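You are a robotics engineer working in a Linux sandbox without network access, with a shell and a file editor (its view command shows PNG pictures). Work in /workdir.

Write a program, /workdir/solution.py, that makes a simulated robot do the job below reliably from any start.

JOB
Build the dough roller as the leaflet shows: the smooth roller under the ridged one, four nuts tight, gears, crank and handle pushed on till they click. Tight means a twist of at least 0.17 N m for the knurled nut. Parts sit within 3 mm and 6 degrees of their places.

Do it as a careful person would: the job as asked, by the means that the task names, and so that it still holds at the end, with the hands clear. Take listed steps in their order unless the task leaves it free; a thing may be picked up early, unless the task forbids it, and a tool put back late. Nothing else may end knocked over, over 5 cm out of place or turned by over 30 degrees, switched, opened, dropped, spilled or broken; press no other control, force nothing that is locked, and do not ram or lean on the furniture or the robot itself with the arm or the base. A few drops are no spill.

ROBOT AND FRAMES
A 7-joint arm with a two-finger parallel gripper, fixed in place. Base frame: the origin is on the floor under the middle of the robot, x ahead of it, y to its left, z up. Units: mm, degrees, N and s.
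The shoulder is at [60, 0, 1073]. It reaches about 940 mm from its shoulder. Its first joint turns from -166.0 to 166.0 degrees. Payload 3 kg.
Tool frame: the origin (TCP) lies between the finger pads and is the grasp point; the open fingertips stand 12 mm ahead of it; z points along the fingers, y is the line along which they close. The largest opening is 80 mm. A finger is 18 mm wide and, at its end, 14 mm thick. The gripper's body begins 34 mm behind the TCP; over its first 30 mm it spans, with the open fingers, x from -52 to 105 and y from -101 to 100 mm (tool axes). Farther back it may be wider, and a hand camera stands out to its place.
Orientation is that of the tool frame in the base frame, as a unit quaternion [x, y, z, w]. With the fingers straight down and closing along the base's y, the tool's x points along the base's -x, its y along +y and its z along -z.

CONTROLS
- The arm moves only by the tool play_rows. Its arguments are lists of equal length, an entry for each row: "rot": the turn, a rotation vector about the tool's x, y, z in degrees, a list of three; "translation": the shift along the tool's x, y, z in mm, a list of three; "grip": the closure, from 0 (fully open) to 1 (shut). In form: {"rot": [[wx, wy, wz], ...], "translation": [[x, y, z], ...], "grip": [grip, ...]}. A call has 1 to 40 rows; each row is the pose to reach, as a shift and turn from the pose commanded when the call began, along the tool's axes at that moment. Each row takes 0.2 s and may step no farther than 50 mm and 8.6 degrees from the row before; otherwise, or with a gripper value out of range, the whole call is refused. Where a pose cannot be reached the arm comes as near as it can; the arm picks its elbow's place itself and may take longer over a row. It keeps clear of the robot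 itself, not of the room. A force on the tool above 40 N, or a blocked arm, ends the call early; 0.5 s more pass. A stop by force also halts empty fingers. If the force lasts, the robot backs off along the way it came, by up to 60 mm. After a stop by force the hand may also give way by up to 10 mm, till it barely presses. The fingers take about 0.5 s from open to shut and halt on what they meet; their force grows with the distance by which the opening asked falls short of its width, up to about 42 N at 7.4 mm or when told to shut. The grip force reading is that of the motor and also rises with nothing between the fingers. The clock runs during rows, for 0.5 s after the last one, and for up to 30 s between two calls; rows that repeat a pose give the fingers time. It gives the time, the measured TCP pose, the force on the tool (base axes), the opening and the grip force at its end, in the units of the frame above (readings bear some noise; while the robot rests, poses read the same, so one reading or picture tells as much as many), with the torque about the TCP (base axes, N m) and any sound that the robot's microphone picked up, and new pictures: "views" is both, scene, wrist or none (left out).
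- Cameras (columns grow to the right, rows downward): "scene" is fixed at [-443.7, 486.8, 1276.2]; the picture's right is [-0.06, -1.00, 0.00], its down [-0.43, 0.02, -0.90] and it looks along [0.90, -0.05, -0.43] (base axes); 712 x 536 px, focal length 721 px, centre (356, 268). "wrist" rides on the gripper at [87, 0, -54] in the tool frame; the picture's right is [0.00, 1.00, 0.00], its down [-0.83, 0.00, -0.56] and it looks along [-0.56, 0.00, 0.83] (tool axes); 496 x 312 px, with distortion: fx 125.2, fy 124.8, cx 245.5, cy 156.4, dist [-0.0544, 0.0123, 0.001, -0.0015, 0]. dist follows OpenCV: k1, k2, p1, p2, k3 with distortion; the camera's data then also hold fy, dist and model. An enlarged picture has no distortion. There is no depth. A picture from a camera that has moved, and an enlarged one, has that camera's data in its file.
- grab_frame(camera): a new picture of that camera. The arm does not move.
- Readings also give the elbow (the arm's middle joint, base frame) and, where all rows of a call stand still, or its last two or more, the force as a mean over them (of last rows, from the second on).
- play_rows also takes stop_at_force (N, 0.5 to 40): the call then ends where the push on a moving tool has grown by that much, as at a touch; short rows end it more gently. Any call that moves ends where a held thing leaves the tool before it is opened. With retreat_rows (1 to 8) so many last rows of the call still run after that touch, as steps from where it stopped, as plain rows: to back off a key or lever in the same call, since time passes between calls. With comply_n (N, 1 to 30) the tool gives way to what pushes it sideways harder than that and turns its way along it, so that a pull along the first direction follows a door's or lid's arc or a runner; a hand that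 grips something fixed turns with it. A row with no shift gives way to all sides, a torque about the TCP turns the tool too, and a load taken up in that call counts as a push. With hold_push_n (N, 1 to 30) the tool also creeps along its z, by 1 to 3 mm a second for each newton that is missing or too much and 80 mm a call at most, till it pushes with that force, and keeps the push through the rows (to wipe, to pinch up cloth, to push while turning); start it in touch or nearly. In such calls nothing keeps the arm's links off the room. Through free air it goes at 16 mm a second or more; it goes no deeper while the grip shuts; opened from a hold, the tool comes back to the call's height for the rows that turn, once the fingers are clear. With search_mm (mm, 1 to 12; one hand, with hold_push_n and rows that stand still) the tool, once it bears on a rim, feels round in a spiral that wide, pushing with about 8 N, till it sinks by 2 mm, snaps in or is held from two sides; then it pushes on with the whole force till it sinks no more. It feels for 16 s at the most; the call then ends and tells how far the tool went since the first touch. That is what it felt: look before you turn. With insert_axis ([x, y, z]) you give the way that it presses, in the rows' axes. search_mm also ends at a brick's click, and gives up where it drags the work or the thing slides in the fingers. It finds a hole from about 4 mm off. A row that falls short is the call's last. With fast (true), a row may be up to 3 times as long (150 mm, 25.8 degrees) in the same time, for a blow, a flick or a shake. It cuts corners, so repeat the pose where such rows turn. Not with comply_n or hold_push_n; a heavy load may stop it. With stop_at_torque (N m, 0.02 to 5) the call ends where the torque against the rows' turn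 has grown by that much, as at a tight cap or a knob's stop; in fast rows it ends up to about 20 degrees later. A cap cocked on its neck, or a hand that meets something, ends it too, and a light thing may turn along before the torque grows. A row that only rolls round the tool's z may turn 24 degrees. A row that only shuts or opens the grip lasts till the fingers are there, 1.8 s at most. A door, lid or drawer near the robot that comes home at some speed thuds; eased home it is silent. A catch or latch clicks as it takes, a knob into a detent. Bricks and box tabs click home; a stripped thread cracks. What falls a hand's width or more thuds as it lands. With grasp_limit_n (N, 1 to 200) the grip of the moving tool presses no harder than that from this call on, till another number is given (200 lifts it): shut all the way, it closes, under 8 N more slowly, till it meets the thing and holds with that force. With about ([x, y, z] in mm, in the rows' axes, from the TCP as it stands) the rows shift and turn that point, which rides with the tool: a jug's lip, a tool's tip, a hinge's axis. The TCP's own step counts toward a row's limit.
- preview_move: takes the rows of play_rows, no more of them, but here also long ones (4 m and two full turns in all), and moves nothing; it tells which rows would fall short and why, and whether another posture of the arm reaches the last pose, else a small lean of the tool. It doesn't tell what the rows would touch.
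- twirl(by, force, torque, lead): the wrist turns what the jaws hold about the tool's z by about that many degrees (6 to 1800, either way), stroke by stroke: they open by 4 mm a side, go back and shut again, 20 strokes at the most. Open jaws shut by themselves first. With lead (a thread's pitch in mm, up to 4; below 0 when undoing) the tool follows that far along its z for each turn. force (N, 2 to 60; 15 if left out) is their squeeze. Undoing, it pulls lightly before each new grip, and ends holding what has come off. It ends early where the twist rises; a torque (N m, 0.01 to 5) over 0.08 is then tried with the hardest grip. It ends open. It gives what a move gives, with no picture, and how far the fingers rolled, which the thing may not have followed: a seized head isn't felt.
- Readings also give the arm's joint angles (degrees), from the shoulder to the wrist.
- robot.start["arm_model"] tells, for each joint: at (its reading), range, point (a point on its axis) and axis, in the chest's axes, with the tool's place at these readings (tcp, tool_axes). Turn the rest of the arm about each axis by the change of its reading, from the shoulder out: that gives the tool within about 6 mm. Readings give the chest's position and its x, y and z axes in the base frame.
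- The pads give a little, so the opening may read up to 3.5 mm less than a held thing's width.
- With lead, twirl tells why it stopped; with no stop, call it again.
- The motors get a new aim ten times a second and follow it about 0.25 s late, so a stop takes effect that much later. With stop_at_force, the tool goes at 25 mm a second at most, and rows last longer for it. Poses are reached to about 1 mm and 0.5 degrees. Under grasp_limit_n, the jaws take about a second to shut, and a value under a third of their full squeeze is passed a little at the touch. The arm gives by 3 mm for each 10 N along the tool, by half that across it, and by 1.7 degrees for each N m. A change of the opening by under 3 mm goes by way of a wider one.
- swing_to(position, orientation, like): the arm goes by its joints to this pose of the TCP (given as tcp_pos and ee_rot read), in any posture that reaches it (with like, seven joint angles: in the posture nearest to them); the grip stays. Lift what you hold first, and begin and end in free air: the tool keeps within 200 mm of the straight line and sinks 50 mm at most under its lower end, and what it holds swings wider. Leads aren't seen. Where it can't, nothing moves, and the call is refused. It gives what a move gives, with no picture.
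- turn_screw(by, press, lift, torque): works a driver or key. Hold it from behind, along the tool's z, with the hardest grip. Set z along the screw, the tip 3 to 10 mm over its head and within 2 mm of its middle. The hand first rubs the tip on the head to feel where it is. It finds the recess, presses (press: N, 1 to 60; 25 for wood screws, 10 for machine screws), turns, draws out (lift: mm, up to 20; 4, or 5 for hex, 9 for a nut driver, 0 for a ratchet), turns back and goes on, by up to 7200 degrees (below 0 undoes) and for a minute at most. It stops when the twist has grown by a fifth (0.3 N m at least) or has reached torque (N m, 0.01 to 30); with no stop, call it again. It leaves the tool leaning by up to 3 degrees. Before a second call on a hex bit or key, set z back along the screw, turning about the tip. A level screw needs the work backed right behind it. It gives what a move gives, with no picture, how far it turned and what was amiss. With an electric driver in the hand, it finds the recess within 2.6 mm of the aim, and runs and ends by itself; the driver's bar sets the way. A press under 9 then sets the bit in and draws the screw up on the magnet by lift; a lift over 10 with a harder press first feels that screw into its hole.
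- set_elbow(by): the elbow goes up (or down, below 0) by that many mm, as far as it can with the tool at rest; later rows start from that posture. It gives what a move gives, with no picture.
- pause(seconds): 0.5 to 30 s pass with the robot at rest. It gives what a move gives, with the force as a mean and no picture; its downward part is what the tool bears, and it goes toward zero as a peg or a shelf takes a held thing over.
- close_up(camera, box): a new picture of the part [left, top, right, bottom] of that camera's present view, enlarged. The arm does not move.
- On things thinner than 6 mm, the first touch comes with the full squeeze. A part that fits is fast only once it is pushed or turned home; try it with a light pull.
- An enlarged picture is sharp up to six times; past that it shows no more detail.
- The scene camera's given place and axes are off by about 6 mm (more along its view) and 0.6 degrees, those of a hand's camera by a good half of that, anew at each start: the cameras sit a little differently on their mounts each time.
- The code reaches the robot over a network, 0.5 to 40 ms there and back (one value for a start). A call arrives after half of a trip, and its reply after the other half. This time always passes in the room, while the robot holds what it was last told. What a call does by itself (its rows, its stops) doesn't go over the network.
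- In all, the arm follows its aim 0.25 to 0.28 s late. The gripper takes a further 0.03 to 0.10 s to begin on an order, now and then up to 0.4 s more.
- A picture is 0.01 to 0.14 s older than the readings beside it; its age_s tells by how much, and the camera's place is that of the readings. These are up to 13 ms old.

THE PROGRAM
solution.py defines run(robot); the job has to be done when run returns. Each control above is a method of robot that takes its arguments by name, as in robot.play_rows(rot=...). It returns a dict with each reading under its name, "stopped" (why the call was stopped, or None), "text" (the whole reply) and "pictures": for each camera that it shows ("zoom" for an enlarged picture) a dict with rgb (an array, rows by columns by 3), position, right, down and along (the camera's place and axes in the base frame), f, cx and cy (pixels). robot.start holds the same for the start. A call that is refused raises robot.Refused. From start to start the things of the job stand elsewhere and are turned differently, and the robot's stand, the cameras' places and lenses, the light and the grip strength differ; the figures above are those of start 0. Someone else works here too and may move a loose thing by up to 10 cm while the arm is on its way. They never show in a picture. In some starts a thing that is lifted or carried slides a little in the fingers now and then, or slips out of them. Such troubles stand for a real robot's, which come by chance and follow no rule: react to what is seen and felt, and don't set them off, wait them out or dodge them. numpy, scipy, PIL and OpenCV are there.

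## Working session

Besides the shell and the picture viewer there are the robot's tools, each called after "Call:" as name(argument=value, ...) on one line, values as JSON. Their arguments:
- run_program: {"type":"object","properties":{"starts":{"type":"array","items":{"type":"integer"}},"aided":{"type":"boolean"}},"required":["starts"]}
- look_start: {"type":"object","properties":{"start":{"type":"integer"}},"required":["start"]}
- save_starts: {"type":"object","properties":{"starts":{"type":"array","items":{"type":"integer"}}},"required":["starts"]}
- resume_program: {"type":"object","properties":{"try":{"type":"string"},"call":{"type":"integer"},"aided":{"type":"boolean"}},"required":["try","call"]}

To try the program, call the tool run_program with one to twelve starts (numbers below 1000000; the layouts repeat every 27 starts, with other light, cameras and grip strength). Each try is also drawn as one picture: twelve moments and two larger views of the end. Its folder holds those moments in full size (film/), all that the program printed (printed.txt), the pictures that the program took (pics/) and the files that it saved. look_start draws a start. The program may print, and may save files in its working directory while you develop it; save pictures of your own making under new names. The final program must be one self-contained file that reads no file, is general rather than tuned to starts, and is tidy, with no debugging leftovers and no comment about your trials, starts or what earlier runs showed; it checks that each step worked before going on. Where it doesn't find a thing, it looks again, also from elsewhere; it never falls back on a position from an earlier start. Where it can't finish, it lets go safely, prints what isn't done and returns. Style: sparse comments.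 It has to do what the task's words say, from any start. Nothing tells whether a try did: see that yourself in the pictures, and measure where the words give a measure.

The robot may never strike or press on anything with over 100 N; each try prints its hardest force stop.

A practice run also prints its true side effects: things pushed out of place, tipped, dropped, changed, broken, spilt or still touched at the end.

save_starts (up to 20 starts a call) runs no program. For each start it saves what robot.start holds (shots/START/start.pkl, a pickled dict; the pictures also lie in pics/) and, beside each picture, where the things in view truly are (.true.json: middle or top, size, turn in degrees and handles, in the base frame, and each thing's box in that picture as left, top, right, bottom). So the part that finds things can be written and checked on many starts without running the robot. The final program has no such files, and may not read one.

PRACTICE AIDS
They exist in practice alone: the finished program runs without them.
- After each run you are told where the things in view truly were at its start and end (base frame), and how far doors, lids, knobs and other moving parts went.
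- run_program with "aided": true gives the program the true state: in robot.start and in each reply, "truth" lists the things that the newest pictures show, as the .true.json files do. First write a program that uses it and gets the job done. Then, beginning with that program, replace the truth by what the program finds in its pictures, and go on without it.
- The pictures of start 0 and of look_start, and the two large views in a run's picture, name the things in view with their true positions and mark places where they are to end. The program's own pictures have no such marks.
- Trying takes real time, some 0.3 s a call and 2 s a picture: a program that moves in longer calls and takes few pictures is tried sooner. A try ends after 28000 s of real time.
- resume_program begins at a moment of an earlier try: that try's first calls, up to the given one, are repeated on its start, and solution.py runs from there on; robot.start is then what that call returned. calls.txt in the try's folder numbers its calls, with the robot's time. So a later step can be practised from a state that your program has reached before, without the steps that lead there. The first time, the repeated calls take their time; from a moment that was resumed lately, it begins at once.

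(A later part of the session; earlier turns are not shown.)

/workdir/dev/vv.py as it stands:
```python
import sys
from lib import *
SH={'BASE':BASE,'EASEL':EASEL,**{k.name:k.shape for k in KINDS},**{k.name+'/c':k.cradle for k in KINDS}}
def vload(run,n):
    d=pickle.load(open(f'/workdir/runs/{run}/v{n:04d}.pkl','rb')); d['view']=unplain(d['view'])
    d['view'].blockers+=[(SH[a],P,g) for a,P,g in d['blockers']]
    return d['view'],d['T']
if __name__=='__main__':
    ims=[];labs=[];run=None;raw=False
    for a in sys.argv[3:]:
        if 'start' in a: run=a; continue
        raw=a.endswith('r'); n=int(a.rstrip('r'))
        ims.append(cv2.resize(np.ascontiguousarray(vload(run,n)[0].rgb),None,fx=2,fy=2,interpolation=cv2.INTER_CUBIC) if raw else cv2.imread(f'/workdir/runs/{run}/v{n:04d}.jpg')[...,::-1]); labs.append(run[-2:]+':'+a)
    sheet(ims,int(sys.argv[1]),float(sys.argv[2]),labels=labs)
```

Call:
run_program(starts=[20,21,22,23,24,25,26,33,29,1])

```text
start 20: the program ran to its end; ended at 2443 s after 1365 calls; force stops 0; side effects: none; picture: runs/023_start20/film.png
truly, at the start (base frame, mm): feed block middle [372.0, 599.0, 790.0], turned -45.0 degrees; outlet ramp middle [506.0, 478.0, 777.0], turned 55.0 degrees; tall block middle [230.0, 553.0, 779.0], turned 138.0 degrees; tall block middle [396.0, 689.0, 779.0], turned -129.0 degrees; middle block middle [455.0, 639.0, 773.0], turned 145.0 degrees; middle block middle [167.0, 567.0, 761.0], turned 138.0 degrees; cap block middle [607.0, 513.0, 764.0], turned -138.0 degrees; cap block middle [157.0, 467.0, 764.0], turned 132.0 degrees; smooth roller middle [458.0, 182.0, 774.0], turned -135.0 degrees; ridged roller middle [626.0, 15.0, 774.0], turned -135.0 degrees; guard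 plate middle [351.0, 479.0, 772.0], turned -45.0 degrees; gear middle [728.0, 55.0, 772.0], turned -135.0 degrees; gear middle [781.0, 109.0, 772.0], turned -135.0 degrees; roller crank middle [819.0, 31.0, 771.0], turned -135.0 degrees; crank handle middle [769.0, -37.0, 767.0], turned -135.0 degrees; knurled nut middle [827.0, -94.0, 752.0], turned 27.0 degrees
truly, at the end (base frame, mm): feed block middle [607.0, 325.0, 806.0], turned -45.0 degrees; outlet ramp middle [540.0, 258.0, 793.0], turned -45.0 degrees; tall block middle [521.0, 344.0, 795.0], turned -45.0 degrees; tall block middle [626.0, 238.0, 795.0], turned -45.0 degrees; middle block middle [627.0, 238.0, 844.0], turned 135.0 degrees; middle block middle [520.0, 344.0, 844.0], turned 135.0 degrees; cap block middle [627.0, 238.0, 877.0], turned 135.0 degrees; cap block middle [521.0, 343.0, 877.0], turned 135.0 degrees; smooth roller middle [584.0, 280.0, 823.0], turned 45.0 degrees; ridged roller middle [578.0, 286.0, 865.0], turned -135.0 degrees; guard plate middle [572.0, 291.0, 902.0], turned -45.0 degrees; gear middle [639.0, 224.0, 823.0], turned 45.0 degrees; gear middle [640.0, 225.0, 865.0], turned -135.0 degrees; roller crank middle [651.0, 196.0, 805.0], turned -135.0 degrees; crank handle middle [654.0, 175.0, 784.0], turned 45.0 degrees; knurled nut middle [607.0, 219.0, 900.0], turned 15.0 degrees

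start 21: the program ran to its end; ended at 1713 s after 738 calls; force stops 0; side effects: none; picture: runs/023_start21/film.png
truly, at the start (base frame, mm): feed block middle [820.0, 250.0, 790.0], turned -42.0 degrees; outlet ramp middle [810.0, -43.0, 777.0], turned -28.0 degrees; tall block middle [502.0, 231.0, 779.0], turned -68.0 degrees; tall block middle [565.0, 387.0, 767.0], turned 166.0 degrees; middle block middle [775.0, 115.0, 773.0], turned 53.0 degrees; middle block middle [479.0, 164.0, 773.0], turned -72.0 degrees; cap block middle [483.0, 371.0, 759.0], turned -168.0 degrees; cap block middle [634.0, 54.0, 764.0], turned 166.0 degrees; smooth roller middle [502.0, -96.0, 774.0], turned 180.0 degrees; ridged roller middle [502.0, -332.0, 774.0], turned 180.0 degrees; guard plate middle [637.0, 190.0, 772.0], turned -90.0 degrees; gear middle [604.0, -376.0, 772.0], turned 180.0 degrees; gear middle [679.0, -376.0, 772.0], turned 180.0 degrees; roller crank middle [651.0, -458.0, 771.0], turned 180.0 degrees; crank handle middle [567.0, -470.0, 767.0], turned 180.0 degrees; knurled nut middle [728.0, -400.0, 759.0], turned 103.0 degrees
truly, at the end (base frame, mm): feed block middle [710.0, -100.0, 806.0], turned -90.0 degrees; outlet ramp middle [614.0, -100.0, 793.0], turned -90.0 degrees; tall block middle [662.0, -26.0, 795.0], turned 90.0 degrees; tall block middle [661.0, -176.0, 795.0], turned 90.0 degrees; middle block middle [661.0, -176.0, 844.0], turned 90.0 degrees; middle block middle [662.0, -26.0, 844.0], turned -90.0 degrees; cap block middle [662.0, -25.0, 877.0], turned -90.0 degrees; cap block middle [661.0, -175.0, 877.0], turned -90.0 degrees; smooth roller middle [661.0, -116.0, 823.0], turned 0.0 degrees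; ridged roller middle [661.0, -107.0, 865.0], turned 180.0 degrees; guard plate middle [662.0, -101.0, 902.0], turned -90.0 degrees; gear middle [661.0, -194.0, 823.0], turned 0.0 degrees; gear middle [661.0, -194.0, 865.0], turned 180.0 degrees; roller crank middle [654.0, -223.0, 803.0], turned 180.0 degrees; crank handle middle [645.0, -240.0, 779.0], turned 0.0 degrees; knurled nut middle [689.0, -25.0, 900.0], turned 64.0 degrees

start 22: the program ran to its end; ended at 1967 s after 987 calls; force stops 0; side effects: none; picture: runs/023_start22/film.png
truly, at the start (base frame, mm): feed block middle [794.0, 67.0, 790.0], turned 163.0 degrees; outlet ramp middle [687.0, 110.0, 777.0], turned -90.0 degrees; tall block middle [624.0, 358.0, 767.0], turned 99.0 degrees; tall block middle [458.0, 338.0, 779.0], turned -32.0 degrees; middle block middle [738.0, 210.0, 773.0], turned -44.0 degrees; middle block middle [603.0, 27.0, 773.0], turned 99.0 degrees; cap block middle [710.0, -14.0, 764.0], turned 3.0 degrees; cap block middle [484.0, 138.0, 764.0], turned -16.0 degrees; smooth roller middle [452.0, -96.0, 774.0], turned 180.0 degrees; ridged roller middle [452.0, -332.0, 774.0], turned 180.0 degrees; guard plate middle [587.0, 190.0, 772.0], turned -90.0 degrees; gear middle [554.0, -376.0, 772.0], turned 180.0 degrees; gear middle [629.0, -376.0, 772.0], turned 180.0 degrees; roller crank middle [601.0, -458.0, 771.0], turned 180.0 degrees; crank handle middle [517.0, -470.0, 767.0], turned 180.0 degrees; knurled nut middle [677.0, -477.0, 759.0], turned 122.0 degrees
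truly, at the end (base frame, mm): feed block middle [660.0, -100.0, 806.0], turned 89.0 degrees; outlet ramp middle [563.0, -100.0, 793.0], turned -90.0 degrees; tall block middle [612.0, -26.0, 795.0], turned -91.0 degrees; tall block middle [611.0, -175.0, 795.0], turned -90.0 degrees; middle block middle [611.0, -25.0, 844.0], turned -90.0 degrees; middle block middle [611.0, -175.0, 844.0], turned 90.0 degrees; cap block middle [611.0, -175.0, 877.0], turned 90.0 degrees; cap block middle [612.0, -26.0, 877.0], turned -91.0 degrees; smooth roller middle [611.0, -115.0, 823.0], turned 0.0 degrees; ridged roller middle [611.0, -107.0, 865.0], turned 180.0 degrees; guard plate middle [613.0, -99.0, 902.0], turned -90.0 degrees; gear middle [611.0, -194.0, 823.0], turned 0.0 degrees; gear middle [611.0, -194.0, 865.0], turned 180.0 degrees; roller crank middle [598.0, -223.0, 806.0], turned 180.0 degrees; crank handle middle [583.0, -240.0, 785.0], turned 0.0 degrees; knurled nut middle [584.0, -175.0, 900.0], turned 103.0 degrees

start 23: the program ran to its end; ended at 1980 s after 1002 calls; force stops 0; side effects: none; picture: runs/023_start23/film.png
truly, at the start (base frame, mm): feed block middle [424.0, 536.0, 790.0], turned -51.0 degrees; outlet ramp middle [625.0, 504.0, 777.0], turned 35.0 degrees; tall block middle [337.0, 278.0, 779.0], turned 122.0 degrees; tall block middle [238.0, 564.0, 779.0], turned -45.0 degrees; middle block middle [150.0, 433.0, 773.0], turned -123.0 degrees; middle block middle [255.0, 363.0, 773.0], turned -34.0 degrees; cap block middle [421.0, 361.0, 764.0], turned -43.0 degrees; cap block middle [223.0, 454.0, 764.0], turned -34.0 degrees; smooth roller middle [458.0, 182.0, 774.0], turned -135.0 degrees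; ridged roller middle [626.0, 15.0, 774.0], turned -135.0 degrees; guard plate middle [351.0, 479.0, 772.0], turned -45.0 degrees; gear middle [728.0, 55.0, 772.0], turned -135.0 degrees; gear middle [781.0, 109.0, 772.0], turned -135.0 degrees; roller crank middle [819.0, 31.0, 771.0], turned -135.0 degrees; crank handle middle [769.0, -37.0, 767.0], turned -135.0 degrees; knurled nut middle [748.0, 119.0, 759.0], turned -140.0 degrees
truly, at the end (base frame, mm): feed block middle [608.0, 325.0, 806.0], turned -45.0 degrees; outlet ramp middle [540.0, 257.0, 793.0], turned -45.0 degrees; tall block middle [626.0, 238.0, 795.0], turned 135.0 degrees; tall block middle [521.0, 344.0, 795.0], turned -45.0 degrees; middle block middle [627.0, 238.0, 844.0], turned -45.0 degrees; middle block middle [520.0, 345.0, 844.0], turned -45.0 degrees; cap block middle [626.0, 238.0, 877.0], turned -44.0 degrees; cap block middle [521.0, 344.0, 877.0], turned -45.0 degrees; smooth roller middle [584.0, 280.0, 823.0], turned -135.0 degrees; ridged roller middle [578.0, 287.0, 865.0], turned -135.0 degrees; guard plate middle [574.0, 290.0, 902.0], turned -45.0 degrees; gear middle [640.0, 225.0, 823.0], turned 45.0 degrees; gear middle [640.0, 225.0, 865.0], turned -135.0 degrees; roller crank middle [650.0, 194.0, 808.0], turned -135.0 degrees; crank handle middle [649.0, 170.0, 790.0], turned 45.0 degrees; knurled nut middle [608.0, 219.0, 900.0], turned -172.0 degrees

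start 24: the program ran to its end; ended at 2385 s after 1328 calls; force stops 0; side effects: none; picture: runs/023_start24/film.png
truly, at the start (base frame, mm): feed block middle [546.0, 574.0, 790.0], turned -35.0 degrees; outlet ramp middle [459.0, 656.0, 777.0], turned 19.0 degrees; tall block middle [153.0, 525.0, 779.0], turned -46.0 degrees; tall block middle [211.0, 725.0, 767.0], turned -30.0 degrees; middle block middle [333.0, 747.0, 773.0], turned 97.0 degrees; middle block middle [131.0, 646.0, 748.0], turned 173.0 degrees; cap block middle [364.0, 349.0, 764.0], turned -148.0 degrees; cap block middle [165.0, 447.0, 764.0], turned 119.0 degrees; smooth roller middle [388.0, 252.0, 774.0], turned -135.0 degrees; ridged roller middle [555.0, 85.0, 774.0], turned -135.0 degrees; guard plate middle [281.0, 550.0, 772.0], turned -45.0 degrees; gear middle [658.0, 126.0, 772.0], turned -135.0 degrees; gear middle [711.0, 179.0, 772.0], turned -135.0 degrees; roller crank middle [748.0, 102.0, 771.0], turned -135.0 degrees; crank handle middle [698.0, 34.0, 767.0], turned -135.0 degrees; knurled nut middle [821.0, 175.0, 759.0], turned -161.0 degrees
truly, at the end (base frame, mm): feed block middle [537.0, 396.0, 806.0], turned -46.0 degrees; outlet ramp middle [469.0, 329.0, 793.0], turned -46.0 degrees; tall block middle [450.0, 415.0, 795.0], turned 135.0 degrees; tall block middle [556.0, 309.0, 795.0], turned -45.0 degrees; middle block middle [451.0, 415.0, 844.0], turned 135.0 degrees; middle block middle [557.0, 309.0, 844.0], turned -45.0 degrees; cap block middle [556.0, 309.0, 877.0], turned 135.0 degrees; cap block middle [450.0, 415.0, 877.0], turned 134.0 degrees; smooth roller middle [514.0, 351.0, 823.0], turned -135.0 degrees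; ridged roller middle [508.0, 357.0, 865.0], turned -135.0 degrees; guard plate middle [503.0, 362.0, 902.0], turned -44.0 degrees; gear middle [569.0, 296.0, 823.0], turned 45.0 degrees; gear middle [569.0, 296.0, 865.0], turned -135.0 degrees; roller crank middle [576.0, 262.0, 815.0], turned -135.0 degrees; crank handle middle [571.0, 233.0, 806.0], turned 45.0 degrees; knurled nut middle [537.0, 290.0, 900.0], turned 166.0 degrees

start 25: the program ran to its end; ended at 1787 s after 811 calls; force stops 0; side effects: none; picture: runs/023_start25/film.png
truly, at the start (base frame, mm): feed block middle [445.0, 641.0, 790.0], turned 102.0 degrees; outlet ramp middle [551.0, 555.0, 777.0], turned -57.0 degrees; tall block middle [317.0, 349.0, 779.0], turned -5.0 degrees; tall block middle [496.0, 440.0, 779.0], turned -30.0 degrees; middle block middle [215.0, 390.0, 773.0], turned 19.0 degrees; middle block middle [617.0, 437.0, 773.0], turned 38.0 degrees; cap block middle [250.0, 578.0, 764.0], turned -131.0 degrees; cap block middle [109.0, 487.0, 759.0], turned 16.0 degrees; smooth roller middle [459.0, 181.0, 774.0], turned -135.0 degrees; ridged roller middle [626.0, 14.0, 774.0], turned -135.0 degrees; guard plate middle [351.0, 479.0, 772.0], turned -45.0 degrees; gear middle [728.0, 55.0, 772.0], turned -135.0 degrees; gear middle [781.0, 108.0, 772.0], turned -135.0 degrees; roller crank middle [819.0, 31.0, 771.0], turned -135.0 degrees; crank handle middle [769.0, -37.0, 767.0], turned -135.0 degrees; knurled nut middle [814.0, 177.0, 759.0], turned 34.0 degrees
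truly, at the end (base frame, mm): feed block middle [608.0, 325.0, 806.0], turned 135.0 degrees; outlet ramp middle [540.0, 257.0, 793.0], turned -45.0 degrees; tall block middle [627.0, 239.0, 795.0], turned -45.0 degrees; tall block middle [520.0, 344.0, 795.0], turned -45.0 degrees; middle block middle [521.0, 344.0, 844.0], turned -45.0 degrees; middle block middle [627.0, 238.0, 844.0], turned -45.0 degrees; cap block middle [627.0, 237.0, 877.0], turned 135.0 degrees; cap block middle [521.0, 344.0, 877.0], turned -45.0 degrees; smooth roller middle [584.0, 280.0, 823.0], turned -135.0 degrees; ridged roller middle [578.0, 287.0, 865.0], turned -135.0 degrees; guard plate middle [574.0, 291.0, 902.0], turned -45.0 degrees; gear middle [640.0, 225.0, 823.0], turned 45.0 degrees; gear middle [640.0, 225.0, 865.0], turned -135.0 degrees; roller crank middle [651.0, 195.0, 807.0], turned -135.0 degrees; crank handle middle [651.0, 171.0, 788.0], turned 45.0 degrees; knurled nut middle [540.0, 363.0, 900.0], turned -2.0 degrees

start 26: the program ran to its end; ended at 648 s after 313 calls; force stops 0; side effects: none; picture: runs/023_start26/film.png
truly, at the start (base frame, mm): feed block middle [764.0, -315.0, 790.0], turned 41.0 degrees; outlet ramp middle [733.0, -525.0, 777.0], turned 28.0 degrees; tall block middle [731.0, -220.0, 775.0], turned -28.0 degrees; tall block middle [692.0, -142.0, 767.0], turned 72.0 degrees; middle block middle [521.0, -257.0, 773.0], turned 71.0 degrees; middle block middle [612.0, -502.0, 773.0], turned 70.0 degrees; cap block middle [382.0, -470.0, 764.0], turned -50.0 degrees; cap block middle [588.0, -241.0, 764.0], turned 58.0 degrees; smooth roller middle [323.0, -459.0, 774.0], turned 135.0 degrees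; ridged roller middle [156.0, -626.0, 774.0], turned 135.0 degrees; guard plate middle [620.0, -351.0, 772.0], turned -135.0 degrees; gear middle [197.0, -728.0, 772.0], turned 135.0 degrees; gear middle [250.0, -781.0, 772.0], turned 135.0 degrees; roller crank middle [172.0, -819.0, 771.0], turned 135.0 degrees; crank handle middle [105.0, -769.0, 767.0], turned 135.0 degrees; knurled nut middle [253.0, -832.0, 759.0], turned -140.0 degrees
truly, at the end (base frame, mm): feed block middle [764.0, -315.0, 790.0], turned 41.0 degrees; outlet ramp middle [328.0, -709.0, 807.0], turned 1.0 degrees; tall block middle [731.0, -219.0, 775.0], turned -28.0 degrees; tall block middle [692.0, -142.0, 767.0], turned 72.0 degrees; middle block middle [521.0, -257.0, 773.0], turned 71.0 degrees; middle block middle [612.0, -502.0, 773.0], turned 70.0 degrees; cap block middle [382.0, -470.0, 764.0], turned -50.0 degrees; cap block middle [588.0, -241.0, 764.0], turned 58.0 degrees; smooth roller middle [323.0, -459.0, 774.0], turned 135.0 degrees; ridged roller middle [156.0, -626.0, 774.0], turned 135.0 degrees; guard plate middle [620.0, -351.0, 772.0], turned -135.0 degrees; gear middle [197.0, -728.0, 772.0], turned 135.0 degrees; gear middle [250.0, -781.0, 772.0], turned 135.0 degrees; roller crank middle [172.0, -819.0, 771.0], turned 135.0 degrees; crank handle middle [105.0, -769.0, 767.0], turned 135.0 degrees; knurled nut middle [253.0, -832.0, 759.0], turned -140.0 degrees
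Stopped: the outlet ramp is not where it was. Not done: outlet ramp, feed block, tall block, tall block, smooth roller, middle block, middle block, ridged roller, cap block, cap block, guard plate, knurled nut, knurled nut, knurled nut, knurled nut, gear, gear, roller crank, crank handle.

start 33: the program ran to its end; ended at 2313 s after 1334 calls; force stops 0; side effects: none; picture: runs/023_start33/film.png
truly, at the start (base frame, mm): feed block middle [425.0, 697.0, 790.0], turned 150.0 degrees; outlet ramp middle [544.0, 623.0, 777.0], turned -85.0 degrees; tall block middle [205.0, 578.0, 775.0], turned 39.0 degrees; tall block middle [174.0, 503.0, 779.0], turned 57.0 degrees; middle block middle [463.0, 394.0, 773.0], turned -100.0 degrees; middle block middle [293.0, 674.0, 768.0], turned -161.0 degrees; cap block middle [337.0, 410.0, 764.0], turned 120.0 degrees; cap block middle [354.0, 337.0, 764.0], turned -178.0 degrees; smooth roller middle [494.0, 217.0, 774.0], turned -135.0 degrees; ridged roller middle [661.0, 50.0, 774.0], turned -135.0 degrees; guard plate middle [387.0, 514.0, 772.0], turned -45.0 degrees; gear middle [764.0, 91.0, 772.0], turned -135.0 degrees; gear middle [817.0, 144.0, 772.0], turned -135.0 degrees; roller crank middle [855.0, 66.0, 771.0], turned -135.0 degrees; crank handle middle [804.0, -1.0, 767.0], turned -135.0 degrees; knurled nut middle [683.0, 465.0, 759.0], turned -54.0 degrees
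truly, at the end (base frame, mm): feed block middle [643.0, 360.0, 806.0], turned 135.0 degrees; outlet ramp middle [576.0, 292.0, 793.0], turned -44.0 degrees; tall block middle [663.0, 273.0, 795.0], turned -45.0 degrees; tall block middle [557.0, 379.0, 795.0], turned 135.0 degrees; middle block middle [662.0, 274.0, 844.0], turned -45.0 degrees; middle block middle [556.0, 379.0, 844.0], turned 135.0 degrees; cap block middle [557.0, 379.0, 877.0], turned 135.0 degrees; cap block middle [662.0, 273.0, 877.0], turned 135.0 degrees; smooth roller middle [620.0, 316.0, 823.0], turned -135.0 degrees; ridged roller middle [614.0, 322.0, 865.0], turned -135.0 degrees; guard plate middle [609.0, 327.0, 902.0], turned -45.0 degrees; gear middle [675.0, 260.0, 823.0], turned 45.0 degrees; gear middle [675.0, 260.0, 865.0], turned -135.0 degrees; roller crank middle [685.0, 230.0, 808.0], turned -135.0 degrees; crank handle middle [685.0, 205.0, 790.0], turned 45.0 degrees; knurled nut middle [643.0, 254.0, 900.0], turned -46.0 degrees

start 29: the program ran to its end; ended at 1984 s after 827 calls; force stops 0; side effects: none; picture: runs/023_start29/film.png
truly, at the start (base frame, mm): feed block middle [407.0, 631.0, 790.0], turned -4.0 degrees; outlet ramp middle [499.0, 557.0, 777.0], turned 45.0 degrees; tall block middle [103.0, 448.0, 779.0], turned -72.0 degrees; tall block middle [166.0, 647.0, 748.0], turned -3.0 degrees; middle block middle [515.0, 451.0, 773.0], turned -170.0 degrees; middle block middle [191.0, 403.0, 773.0], turned -103.0 degrees; cap block middle [260.0, 337.0, 764.0], turned -45.0 degrees; cap block middle [346.0, 539.0, 764.0], turned -175.0 degrees; smooth roller middle [388.0, 181.0, 774.0], turned -135.0 degrees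; ridged roller middle [555.0, 14.0, 774.0], turned -135.0 degrees; guard plate middle [281.0, 479.0, 772.0], turned -45.0 degrees; gear middle [658.0, 55.0, 772.0], turned -135.0 degrees; gear middle [711.0, 108.0, 772.0], turned -135.0 degrees; roller crank middle [748.0, 31.0, 771.0], turned -135.0 degrees; crank handle middle [698.0, -37.0, 767.0], turned -135.0 degrees; knurled nut middle [614.0, 133.0, 759.0], turned -122.0 degrees
truly, at the end (base frame, mm): feed block middle [537.0, 326.0, 806.0], turned -45.0 degrees; outlet ramp middle [469.0, 258.0, 793.0], turned -45.0 degrees; tall block middle [450.0, 345.0, 795.0], turned -45.0 degrees; tall block middle [556.0, 238.0, 795.0], turned -45.0 degrees; middle block middle [556.0, 237.0, 844.0], turned 135.0 degrees; middle block middle [450.0, 343.0, 844.0], turned -45.0 degrees; cap block middle [450.0, 344.0, 877.0], turned -45.0 degrees; cap block middle [556.0, 238.0, 877.0], turned 135.0 degrees; smooth roller middle [514.0, 280.0, 823.0], turned -135.0 degrees; ridged roller middle [508.0, 286.0, 865.0], turned -135.0 degrees; guard plate middle [503.0, 290.0, 902.0], turned -45.0 degrees; gear middle [569.0, 224.0, 865.0], turned 45.0 degrees; crank handle middle [698.0, -37.0, 767.0], turned -135.0 degrees; knurled nut middle [575.0, 257.0, 900.0], turned -152.0 degrees; knurled nut middle [431.0, 325.0, 900.0], turned 124.0 degrees; knurled nut middle [469.0, 363.0, 900.0], turned -170.0 degrees
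Stopped: the roller crank cannot be grasped as it lies. Not done: roller crank, crank handle.

start 1: the program ran to its end; ended at 2542 s after 1360 calls; force stops 0; side effects: none; picture: runs/023_start1/film.png
truly, at the start (base frame, mm): feed block middle [419.0, 672.0, 790.0], turned -59.0 degrees; outlet ramp middle [193.0, 682.0, 765.0], turned 134.0 degrees; tall block middle [223.0, 538.0, 779.0], turned -87.0 degrees; tall block middle [150.0, 619.0, 748.0], turned 179.0 degrees; middle block middle [295.0, 514.0, 773.0], turned -45.0 degrees; middle block middle [578.0, 686.0, 773.0], turned -104.0 degrees; cap block middle [336.0, 466.0, 764.0], turned -179.0 degrees; cap block middle [501.0, 487.0, 764.0], turned 122.0 degrees; smooth roller middle [494.0, 287.0, 774.0], turned -135.0 degrees; ridged roller middle [661.0, 120.0, 774.0], turned -135.0 degrees; guard plate middle [387.0, 585.0, 772.0], turned -45.0 degrees; gear middle [764.0, 161.0, 772.0], turned -135.0 degrees; gear middle [817.0, 214.0, 772.0], turned -135.0 degrees; roller crank middle [855.0, 137.0, 771.0], turned -135.0 degrees; crank handle middle [804.0, 69.0, 767.0], turned -135.0 degrees; knurled nut middle [911.0, 220.0, 759.0], turned 141.0 degrees
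truly, at the end (base frame, mm): feed block middle [644.0, 431.0, 806.0], turned -45.0 degrees; outlet ramp middle [576.0, 364.0, 793.0], turned -45.0 degrees; tall block middle [558.0, 451.0, 795.0], turned -45.0 degrees; tall block middle [662.0, 345.0, 795.0], turned 135.0 degrees; middle block middle [557.0, 450.0, 844.0], turned -45.0 degrees; middle block middle [663.0, 344.0, 844.0], turned -45.0 degrees; cap block middle [557.0, 450.0, 877.0], turned 135.0 degrees; cap block middle [663.0, 344.0, 877.0], turned -45.0 degrees; smooth roller middle [621.0, 387.0, 823.0], turned -135.0 degrees; ridged roller middle [614.0, 393.0, 865.0], turned -135.0 degrees; guard plate middle [610.0, 396.0, 902.0], turned -45.0 degrees; gear middle [676.0, 331.0, 823.0], turned 45.0 degrees; gear middle [676.0, 331.0, 865.0], turned -135.0 degrees; roller crank middle [687.0, 302.0, 807.0], turned -135.0 degrees; crank handle middle [688.0, 278.0, 787.0], turned 45.0 degrees; knurled nut middle [682.0, 363.0, 900.0], turned -83.0 degrees
```

```bash
cd /workdir/dev; for s in 20 21 22 23 24 25 26 33 29 1; do echo "== $s $(grep -c 'hardest press\|leant' ../runs/023_start$s/texts.txt) $(grep -c 'heard: .*thud' ../runs/023_start$s/texts.txt)"; grep "TROUBLE\|INJECT\|Error" ../runs/023_start$s/log.txt | cut -c1-100; grep cinch ../runs/023_start$s/log.txt | awk '{printf "%s/%s ", $5,$6}'; echo; done; W=200 ./L 023_start26 | awk -F'[][ ]' '$2>=28 && $2<=110' | grep -v twin | head -70
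```

```text
== 20 0 0
[40 84 201] TROUBLE the knurled nut is not where it was
[1027 1842 2048] TROUBLE the fingers did not get hold of the knurled nut
0.17/24.70 0.14/24.50 0.17/25.10 0.19/25.40 0.14/25.00 0.16/24.80 0.15/24.60 0.13/24.30 
== 21 0 1
[64 120 230] TROUBLE the feed block slipped out
[83 160 275] TROUBLE the feed block slipped out
[525 1242 1233] TROUBLE the knurled nut slipped out
0.25/35.10 0.24/35.00 0.24/34.70 0.20/34.70 
== 22 0 0
0.16/26.00 0.17/26.20 0.16/25.90 0.19/26.50 0.21/26.80 0.20/26.10 
== 23 0 0
0.20/31.00 0.19/30.90 0.21/31.10 0.17/30.80 0.18/31.10 0.22/30.80 
== 24 0 0
0.15/24.90 0.17/24.70 0.18/25.10 0.17/25.30 0.15/24.80 0.21/24.60 0.12/25.40 0.15/24.70 
== 25 0 1
[83 143 237] TROUBLE the feed block is not where it was
[297 498 495] TROUBLE the guard plate slipped out
0.25/36.40 0.33/35.90 0.26/36.20 0.26/36.10 
== 26 0 0
[68 135 243] TROUBLE something lies where the outlet ramp was to be set down
[76 154 256] TROUBLE the outlet ramp did not go into its place
[78 159 265] TROUBLE the outlet ramp is not where it was
[130 268 375] TROUBLE the outlet ramp is not where it was
[168 364 467] TROUBLE the outlet ramp is not where it was
[194 425 527] TROUBLE the outlet ramp is not where it was
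[247 526 606] TROUBLE the outlet ramp is not where it was
[311 644 691] TROUBLE the outlet ramp is not where it was

== 33 0 0
0.12/20.40 0.14/20.00 0.12/19.80 0.12/19.90 0.10/20.10 0.11/20.50 0.12/20.20 0.13/20.60 
== 29 0 0
[680 1631 1539] TROUBLE the gear slipped out
[735 1738 1626] INJECT unlatched
[742 1746 1634] TROUBLE the roller crank did not stay in its place
[754 1764 1661] TROUBLE the roller crank cannot be grasped as it lies
[766 1798 1692] TROUBLE the roller crank cannot be grasped as it lies
[778 1832 1720] TROUBLE the roller crank cannot be grasped as it lies
[790 1864 1749] TROUBLE the roller crank cannot be grasped as it lies
[802 1896 1778] TROUBLE the roller crank cannot be grasped as it lies
[814 1930 1808] TROUBLE the roller crank cannot be grasped as it lies
[826 1964 1838] TROUBLE the roller crank cannot be grasped as it lies
0.29/44.70 0.26/45.10 0.33/45.20 0.32/45.10 
== 1 0 0
[303 552 589] TROUBLE the cap block did not go into its place
[1198 2199 2424] INJECT unlatched
[1205 2212 2432] TROUBLE the gear does not sit in its place
[1219 2258 2466] TROUBLE something lies where the gear was to be set down
[1242 2309 2519] TROUBLE the gear cannot be grasped as it lies
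[1327 2489 2626] INJECT unlatched
[1334 2497 2634] TROUBLE the crank handle does not sit in its place
0.14/20.70 0.13/20.90 0.15/21.20 0.17/21.40 0.20/20.90 0.14/20.60 0.15/21.40 
[39 48 34] found feed block 1.39 0.83 [-418.59 50.61 37.95] [0. 0. 1.]
[39 48 51] found ridged roller 1.49 0.88 [225.25 -159.87 21.97] [0. -0.01 1.]
[39 48 80] found smooth roller 0.87 0.55 [-20.24 -160.05 22.12] [0. 0. 1.]
[39 48 93] found guard plate 1.62 0.96 [-290.65 -25.67 7.05] [-0. 0. 1.]
[39 48 99] found tall block 1.44 0.94 [-490.25 -122.93 15.34] [-0. -0. 1.]
[39 48 99] found tall block 1.41 0.86 [-465.57 -39.74 20.31] [-0.06 -0.21 0.98]
[39 48 106] found middle block 1.51 0.89 [-287.24 -162.82 21.08] [-0. 0. 1.]
[39 48 106] found middle block 1.50 0.93 [-178.52 75.98 20.96] [-0. -0. 1.]
[39 48 112] found cap block 1.61 0.96 [-38.15 -110.63 11.89] [0. 0. 1.]
[39 48 112] found cap block 1.42 0.89 [-345.56 -126.94 11.99] [-0. 0. 1.]
[39 48 122] found gear 1.25 0.75 [276.46 -58.26 19.99] [-0. 0.14 0.99]
[39 48 122] found gear 1.16 0.73 [275.98 17.29 20.03] [0. -0.06 1.]
[39 48 128] found knurled nut 1.53 0.91 [177.81 -61.3 6.99] [-0. 0. 1.]
[39 48 128] found knurled nut 1.52 0.89 [-70.34 180.26 6.94] [-0. -0. 1.]
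[39 48 128] found knurled nut 1.51 0.91 [136.03 -79.18 6.98] [-0. -0. 1.]
[39 48 128] found knurled nut 1.46 0.87 [308.82 54.92 6.99] [-0. -0. 1.]
[39 48 136] found crank handle 1.36 0.87 [367.14 -94.33 14.98] [0. 0.32 0.95]
[39 48 161] found outlet ramp 1.29 0.79 [-247.17 179.24 25.09] [0. -0. 1.]
[39 48 179] found roller crank 1.37 0.91 [334.98 9.98 19.24] [0. -0. 1.]
[39 48 179] STEP outlet ramp
[39 48 197] hemmed knurled nut [-70.34 180.26 6.94] True
[41 84 205] go [-74.67 177.76 82.94] height 102.94 off (2.19 0.31) [-36. 71. -16. 51. -37. 45. -90.] None
[42 84 205] look knurled nut 0.86 0.81 moved [-1.13 0.35 0.07] [0. 0. -0.]
[44 88 206] at grasp [-0.58 -0.07 -1.05] [-0.13 -0.15 0.03] None
[45 90 208] gripped 22.40 24.00 [-0.08 0.01 -0.1]
[47 92 210] hold knurled nut 0.82 [1.08 -0.01 -0.06 -0. 0.06 -0.] [0.85 0.15 0.64 0.98 2.73 0.99]
[49 102 216] go [-184.58 -156.87 61.14] height 201.14 off (1.86 0.47) [-42. 34. -10. 112. 42. 72. 26.] None
[50 102 216] hold knurled nut 0.96 [0.48 -0.07 -1.29 0.01 0.41 -0.01] [0.77 0.16 0.59 0.98 2.76 0.99]
[51 104 218] go [-190.43 -160.33 67.39] height 62.10 off (2.17 0.30) [-21. 23. -18. 131. 21. 32. 34.] None
[52 104 218] hold knurled nut 0.96 [0.98 -0.52 0.28 0.09 0.26 -0.06] [0.71 0.14 0.53 0.99 2.71 0.99]
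[53 107 220] set down knurled nut [-1.51 -1.06 0.92] [0.71 0.43 0.] c3.1 tilt5 lean(-0.1 -0.1) spin45 z22 op28 sh0 |
[55 110 224] plan outlet ramp False 44.00 [-45. 0. -3.] c1.9 tilt15 lean(-0.2 +0.1) spin145 z22 op80 sh0 | c1.9 tilt15 lean(-0.3 +0.0) spin180 z22 op59 sh0 |
[57 117 226] go [-210.12 153.71 87.09] height 164.40 off (3.03 0.17) [-42. 69. -0. 46. 15. 57. -60.] None
[58 117 227] look outlet ramp 0.86 0.91 moved [2.57 -1.63 1.56] [1.31 -0.19 -0.01]
[58 117 228] plan outlet ramp False 44.00 [-45. 0. -3.] c1.5 tilt15 lean(-0.2 +0.2) spin146 z24 op80 sh0 | c1.6 tilt15 lean(-0.3 +0.0) spin180 z22 op59 sh0 |
[60 123 229] at grasp [0.32 -0.18 -1.2] [-0.34 -0.21 -0.2] None
[61 124 231] gripped 46.30 44.00 [0.83 0.06 0.65]
[63 126 234] hold outlet ramp 0.72 [-0.47 -0.07 -0.24 0.02 0.01 -0.03] [0.95 0.34 0.87 0.8 2.36 0.9]
[65 131 238] go [-224.24 79.92 65.44] height 125.44 off (2.47 0.70) [-47. 55. 8. 72. 12. 53. -95.] None
[66 131 240] hold outlet ramp 0.74 [-0.19 -0.03 0.2 -0.02 -0.23 0.05] [1.14 0.46 1.08 0.81 2.51 0.88]
[67 133 242] set down outlet ramp [-1.61 2.61 32.04] [0.21 -0.35 -2.2] c1.6 tilt15 lean(-0.3 +0.0) spin180 z22 op59 sh0 |
[68 135 243] TROUBLE something lies where the outlet ramp was to be set down
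[70 142 247] go [170. 20. 91.02] height 211.02 off (4.39 0.40) [-56. 55. -19. 70. 19. 57. -9.] None
[71 142 249] hold outlet ramp 0.82 [-4.68 -0.85 3.77 -1.17 8.08 -0.94] [1.4 0.75 1.47 1.7 7.66 2.16]
[72 148 252] go [168.81 22.75 151.75] height 88.77 off (3.74 0.14) [-81. 51. -1. 77. 76. 71. 57.] None
[73 148 253] hold outlet ramp 0.90 [-0.94 0.15 -0.81 0.06 -0.69 0.03] [0.88 0.35 0.69 0.76 2.52 0.85]
[74 151 254] set down outlet ramp [-1.75 -0.32 4.05] [-0.28 0.14 -0.2] c2.5 tilt67 lean(-0.7 +0.6) spin-45 z107 op52 sh0 |
[76 154 256] TROUBLE the outlet ramp did not go into its place
[76 154 262] plan outlet ramp False 44.00 [-45. 0. -7.] c0.2 tilt15 lean(-0.2 +0.2) spin-45 z100 op59 sh0 | c0.2 tilt15 lean(-0.2 +0.2) spin-45 z100 op59 sh0 |
[77 159 263] go [165.05 24.95 165.] height 165.00 off (0.87 0.43) [-56. 47. -23. 75. 36. 60. 90.] None
[78 159 265] look outlet ramp 0.64 0.91 moved [-14.54 9.08 -0.02] [-0. -0.01 1.44]
[78 159 265] TROUBLE the outlet ramp is not where it was
[79 164 266] go [149.39 -31.55 260.] height 165.57 off (1.55 0.33) [-58. 31. -15. 84. 9. 66. -5.] None
[81 164 273] found outlet ramp 1.24 0.86 [162.91 52.04 152.11] [0.02 0.63 -0.78]
[82 170 274] go [143.44 -9.63 260.] height 259.91 off (1.31 0.25) [-58. 35. -14. 78. 8. 68. -5.] None
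[85 173 275] go [208.96 16.97 260.] height 259.63 off (0.83 0.37) [-72. 48. -1. 54. 1. 78. -94.] None
[88 179 278] go [116.85 55.89 260.] height 259.97 off (1.15 0.17) [-51. 50. -26. 55. 20. 79. 86.] None
[90 179 291] found outlet ramp 1.26 0.77 [155.44 29.21 55.06] [-1. -0. 0.]
[90 179 307] found outlet ramp 1.26 0.77 [155.44 29.21 55.06] [-1. -0. 0.]
[90 179 307] examined outlet ramp (0.77 0.77) [-7.46 -22.83 -97.05] [-1. -0. 0.]
[90 179 310] plan outlet ramp False 44.00 [-45. 0. -3.] c0.2 tilt15 lean(-0.2 +0.2) spin-41 z100 op59 sh0 | c0.1 tilt15 lean(-0.3 +0.0) spin-0 z100 op59 sh0 |
[91 200 314] go [153.18 31.2 165.06] height 165.06 off (1.68 0.14) [-56. 49. -22. 72. 35. 62. 89.] None
[92 200 316] look outlet ramp 0.73 0.91 moved [0.28 -0.59 -0.12] [0.01 -0.03 -3.24]
[92 200 319] plan outlet ramp False 44.00 [-45. 0. -3.] c0.5 tilt30 lean(-0.4 +0.3) spin-44 z100 op59 sh0 | c0.5 tilt30 lean(-0.4 +0.4) spin-45 z100 op59 sh0 |
[93 204 320] go [153.54 30.72 144.93] height 144.93 off (1.88 0.16) [-62. 47. -15. 78. 49. 57. 79.] None
[95 208 321] at grasp [-0.04 -1.05 0.34] [0.2 -0.1 -0.04] None
[96 210 323] gripped 44.20 44.00 [-0.31 0.1 0.12]
[98 212 326] hold outlet ramp 0.80 [-0.92 0.16 0.21 -0.25 0.59 -0.56] [0.38 0.17 0.38 0.57 0.27 0.63]
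[99 213 327] go [167.78 22.01 145.98] height 145.27 off (1.15 0.50) [-64. 47. -15. 78. 49. 58. 80.] None
[100 213 327] hold outlet ramp 0.75 [-0.44 -0.2 0.07 -0.05 -0.05 -0.19] [0.39 0.17 0.38 0.58 0.26 0.63]
```

```bash
cd /workdir/dev; awk '/^#65 /,/^#69 /' ../runs/023_start26/texts.txt | grep -v "^chest\|^elbow\|^joints\|^ee_rot\|^stops" | cut -c1-200; W=200 ./L 023_start26 | awk -F'[][ ]' '$2>=100 && $2<=200' | grep  "plan\|set down\|TROUBLE\|examined\|look" | head -40; python vv.py 3 0.5 023_start26 58 63 66 71 78 92; W=200 ./L 023_start1 | awk -F'[][ ]' '$2>=1196 && $2<=1260' | grep -v "twin\| go " | head -50
```

```text
#65 play_rows {'rot': (6, [-0.03, -0.34, -0.04]), 'translation': (6, [16.25, -0.9, 56.4]), 'grip': (6, 1.0)}
time_s: 131.2
tcp_pos: [645.2, -473.1, 818.5]
wrist_force: [-0.8, -1.0, 2.3]
mean force: [-1.06, -0.3, 1.17]
moment: [0.08, -0.14, 0.03]
grip_width: 43.9
grip_force: 29.8
joint angles: [-47.4, 55.4, 7.8, 72.0, 11.8, 53.1, -94.8]
#66 close_up {'camera': 'wrist', 'box': [150.91336500920656, 160.89850821347272, 369.51701649313657, 298.40725672755775]}

#67 play_rows {'rot': (14, [0.06, 0.92, -0.16]), 'translation': (14, [12.03, -0.99, 49.33]), 'grip': (14, 1.0), 'stop_at_force': 6}
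time_s: 133.1
tcp_pos: [650.1, -473.0, 804.8]
wrist_force: [-0.4, 0.1, -2.2]
moment: [-0.07, 0.06, -0.03]
grip_width: 43.9
grip_force: 30.0
joint angles: [-46.5, 57.6, 7.4, 70.0, 11.1, 52.8, -94.3]
stopped in row 6: the force on the tool changed by as much as was asked; the commanded pose now lies on the row's line, as far along as the tool got
#68 play_rows {'rot': (8, [0.0, 0.0, 0.0]), 'translation': (8, [-12.95, 0.15, -48.29]), 'grip': (8, 1.0)}
time_s: 135.3
tcp_pos: [651.9, -472.7, 856.3]
wrist_force: [0.3, 0.4, -2.0]
mean force: [-0.25, -0.3, -1.58]
moment: [0.0, 0.08, 0.03]
grip_width: 44.2
grip_force: 29.5
joint angles: [-46.2, 52.8, 7.0, 70.5, 10.4, 57.1, -92.7]
#69 play_rows {'rot': (23, [14.64, 8.79, 113.79]), 'translation': (23, [358.05, 65.67, -201.63]), 'grip': (23, 1.0)}
[101 216 330] set down outlet ramp [1.25 0.79 -0.79] [0.28 -1.84 0.7] c0.5 tilt30 lean(-0.4 +0.4) spin-45 z100 op59 sh0 |
[103 220 334] plan outlet ramp False 44.00 [-45. 0. -7.] c0.2 tilt15 lean(-0.2 +0.2) spin-45 z100 op59 sh0 | c0.2 tilt15 lean(-0.2 +0.2) spin-45 z100 op59 sh0 |
[105 224 338] look outlet ramp 0.75 0.91 moved [1.68 0.55 -0.08] [-0.02 -0.02 -1.19]
[105 224 338] plan outlet ramp False 44.00 [-45. 0. -7.] c0.1 tilt15 lean(-0.2 +0.2) spin-46 z100 op59 sh0 | c0.2 tilt15 lean(-0.2 +0.2) spin-45 z100 op59 sh0 |
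[113 238 349] set down outlet ramp [1.59 1.4 -0.47] [-1.56 -2.84 5.41] c0.2 tilt15 lean(-0.2 +0.2) spin-45 z100 op59 sh0 |
[115 242 353] plan outlet ramp False 44.00 [-45. 0. -7.] c0.1 tilt15 lean(-0.2 +0.2) spin-45 z100 op59 sh0 | c0.1 tilt15 lean(-0.2 +0.2) spin-45 z100 op59 sh0 |
[117 245 356] look outlet ramp 0.79 0.91 moved [1.86 1.49 -0.09] [-0.01 -0.04 -0.48]
[117 245 357] plan outlet ramp False 44.00 [-45. 0. -7.] c0.1 tilt15 lean(-0.2 +0.2) spin-45 z100 op59 sh0 | c0.1 tilt15 lean(-0.2 +0.2) spin-45 z100 op59 sh0 |
[126 261 368] set down outlet ramp [0.83 0.27 -0.38] [-0.35 -0.78 -0.1] c0.1 tilt15 lean(-0.2 +0.2) spin-45 z100 op59 sh0 |
[128 264 372] plan outlet ramp False 44.00 [-45. 0. -7.] c0.1 tilt15 lean(-0.2 +0.2) spin-45 z100 op59 sh0 | c0.1 tilt15 lean(-0.2 +0.2) spin-45 z100 op59 sh0 |
[130 268 375] look outlet ramp 0.67 0.91 moved [0.91 -0.2 -0.07] [-0.02 -0.02 -0.63]
[130 268 375] TROUBLE the outlet ramp is not where it was
[142 288 410] examined outlet ramp () None None
[154 324 446] examined outlet ramp (0.80 0.80) [9.14 -31.52 -98.95] [-1. -0. 0.]
[154 324 448] plan outlet ramp False 44.00 [-45. 0. -7.] c0.2 tilt15 lean(-0.2 +0.2) spin-43 z100 op59 sh0 | c0.2 tilt15 lean(-0.2 +0.2) spin-45 z100 op59 sh0 |
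[156 344 453] look outlet ramp 0.78 0.91 moved [0.47 -0.4 -0.1] [0.02 -0.03 -2.43]
[156 344 454] plan outlet ramp False 44.00 [-45. 0. -7.] c0.1 tilt15 lean(-0.2 +0.2) spin-46 z100 op59 sh0 | c0.2 tilt15 lean(-0.2 +0.2) spin-45 z100 op59 sh0 |
[164 358 462] set down outlet ramp [-1.16 -0.06 -0.49] [-1.12 -2.39 4.93] c0.2 tilt15 lean(-0.2 +0.2) spin-45 z100 op59 sh0 |
[166 361 466] plan outlet ramp False 44.00 [-45. 0. -7.] c0.1 tilt15 lean(-0.2 +0.2) spin-45 z100 op59 sh0 | c0.1 tilt15 lean(-0.2 +0.2) spin-45 z100 op59 sh0 |
[168 364 467] look outlet ramp 0.71 0.91 moved [-1.45 0. -0.09] [-0.01 -0.04 -0.37]
[168 364 467] TROUBLE the outlet ramp is not where it was
[180 382 498] examined outlet ramp (0.79 0.79) [5.68 -32.15 -98.53] [-1. -0. 0.]
[180 382 501] plan outlet ramp False 44.00 [-45. 0. -7.] c0.2 tilt15 lean(-0.2 +0.2) spin-43 z100 op59 sh0 | c0.2 tilt15 lean(-0.2 +0.2) spin-45 z100 op59 sh0 |
[182 403 507] look outlet ramp 0.74 0.91 moved [-0.15 -0.51 -0.1] [0.04 -0.03 -3.19]
[182 403 507] plan outlet ramp False 44.00 [-45. 0. -7.] c0.1 tilt15 lean(-0.2 +0.2) spin-46 z100 op59 sh0 | c0.2 tilt15 lean(-0.2 +0.2) spin-45 z100 op59 sh0 |
[190 418 521] set down outlet ramp [1.86 1.65 -0.79] [-0.42 -0.99 1.] c0.2 tilt15 lean(-0.2 +0.2) spin-45 z100 op59 sh0 |
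[192 422 525] plan outlet ramp False 44.00 [-45. 0. -7.] c0.1 tilt15 lean(-0.2 +0.2) spin-45 z100 op59 sh0 | c0.1 tilt15 lean(-0.2 +0.2) spin-45 z100 op59 sh0 |
[194 425 527] look outlet ramp 0.69 0.91 moved [2.02 1.29 -0.04] [-0.02 -0.01 -0.25]
[194 425 527] TROUBLE the outlet ramp is not where it was
[1196 2195 2422] base now 0.89 615 [0.1 -1.32 -0.77 -0.] [0.13 0.16 0.06 0.17]
[1198 2199 2424] before [34.48 -0.15 -0.07] 0.26 None
[1198 2199 2424] INJECT unlatched
[1199 2200 2425] at [25.64 -0.37 0.03] 0.40 [0.64 -0.22 -0.8] TOUCH
[1200 2202 2427] at [5.84 -0.23 -0.19] 0.40 [0.45 1.14 -1.08] 
[1201 2203 2428] released 45.50 [0.01 0.12 0.17] 
[1204 2212 2431] base now 0.63 412 [-0.01 0.22 -0.09 0.] [0.31 0.15 0.34 0.22]
[1205 2212 2432] placed gear 0.63 95 0.81 [6.2 0.12 -1.79] [-0. 0.04 -0.39] [101.32 -0.21 69.21]
[1205 2212 2432] TROUBLE the gear does not sit in its place
[1205 2212 2445] hemmed gear [101.32 -0.21 69.21] True
[1208 2233 2451] look gear 0.78 0.91 moved [-0.11 -0.68 0.25] [0. 1.27 0.79]
[1211 2239 2453] at grasp [0.17 -0.02 -0.51] [-0.14 -0.2 -0.37] None
[1212 2240 2454] gripped 39.00 40.50 [-0.12 0.22 0.06]
[1214 2244 2458] hold gear 0.75 [-0.13 -0.57 -0.22 0.18 -1.52 -0.08] [0.83 0.25 0.75 0.89 0.69 0.73]
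[1217 2253 2463] hold gear 0.74 [-0.5 0.09 -1.18 -0.16 -0.22 0.24] [0.7 0.22 0.63 0.88 0.7 0.71]
[1218 2256 2465] set down gear [-0.03 -2.67 8.51] [0.21 -0.07 -0.1] c0.7 tilt30 lean(+0.5 -0.0) spin180 z26 op56 sh0 |
[1219 2258 2466] TROUBLE something lies where the gear was to be set down
[1219 2258 2466] fit c3.0 tilt53 lean(-0.5 +0.6) spin14 z75 op45 sh0 |
[1222 2267 2471] hold gear 0.80 [0.85 -0.29 0.46 0.04 0.05 0.02] [0.7 0.22 0.63 0.89 0.64 0.71]
[1223 2267 2472] base now 0.85 636 [0.2 -1.21 -0.83 -0.03] [0.14 0.18 0.06 0.17]
[1225 2271 2473] before [34.16 0.57 0.97] 0.22 None
[1226 2272 2475] at [26.38 -0.56 0.27] 0.40 [1.91 0.63 -1.] TOUCH
[1227 2273 2476] remedy 1 [25.67 -0.57 0.07] [1.06 2.05 -0.31]
[1228 2278 2482] at [-1.2 -0. -0.46] 0.36 [3.63 1.54 -0.95] the tool went since the first touch: [-18.3, 19.7, -0.8] | heard: snap | stopped in row 3: it sank and bears again, or is held from two side
[1229 2279 2483] released 45.10 [0.19 -0.13 -0.1] 
[1232 2287 2485] base now 0.77 406 [-0.43 0.21 -0.18 0.05] [0.27 0.13 0.32 0.19]
[1233 2287 2486] placed gear 0.68 96 0.81 [-0.32 0.04 0.05] [-0. 0.04 -0.25] [94.8 -0.3 71.05]
[1233 2287 2486] STEP gear
[1242 2309 2507] found gear 1.18 0.72 [275.83 15.89 19.87] [-0. -0.22 0.97]
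[1242 2309 2513] found gear 1.19 0.72 [275.8 15.9 19.86] [0. 0.19 0.98]
[1242 2309 2513] examined gear (0.72 0.72) [-0.05 -0.86 -0.18] [-0. -0.22 0.97]
[1242 2309 2519] TROUBLE the gear cannot be grasped as it lies
[1245 2330 2524] found gear 1.33 0.84 [275.7 16.07 19.99] [0. 0.2 0.98]
[1254 2341 2534] found gear 1.17 0.70 [276.15 15.95 19.85] [0. -0.06 1.]
[1254 2341 2540] found gear 1.17 0.70 [276.15 15.96 19.85] [0. 0.73 0.69]
[1254 2341 2540] examined gear (0.70 0.70) [0.44 -0.12 -0.14] [0. -0.06 1.]
[1254 2341 2546] plan gear True 40.50 [10. 0. 6.] c0.4 tilt17 lean(-0.3 +0.1) spin1 z28 op56 sh0 | c0.3 tilt15 lean(-0.3 -0.0) spin0 z119 op46 sh0 |
[1257 2359 2551] look gear 0.73 0.91 moved [-0.35 -0.78 -1.99] [-0.01 -0.01 0.08]
[1257 2359 2552] plan gear True 40.50 [10. 0. 6.] c0.3 tilt17 lean(-0.3 +0.1) spin1 z28 op56 sh0 | c0.3 tilt15 lean(-0.3 -0.0) spin0 z119 op46 sh0 |
[1259 2365 2553] at grasp [-0.21 1.15 -0.16] [0.02 0.15 -0.12] None
[1260 2366 2554] gripped 39.30 40.50 [-0.09 -0.2 0.05]
```

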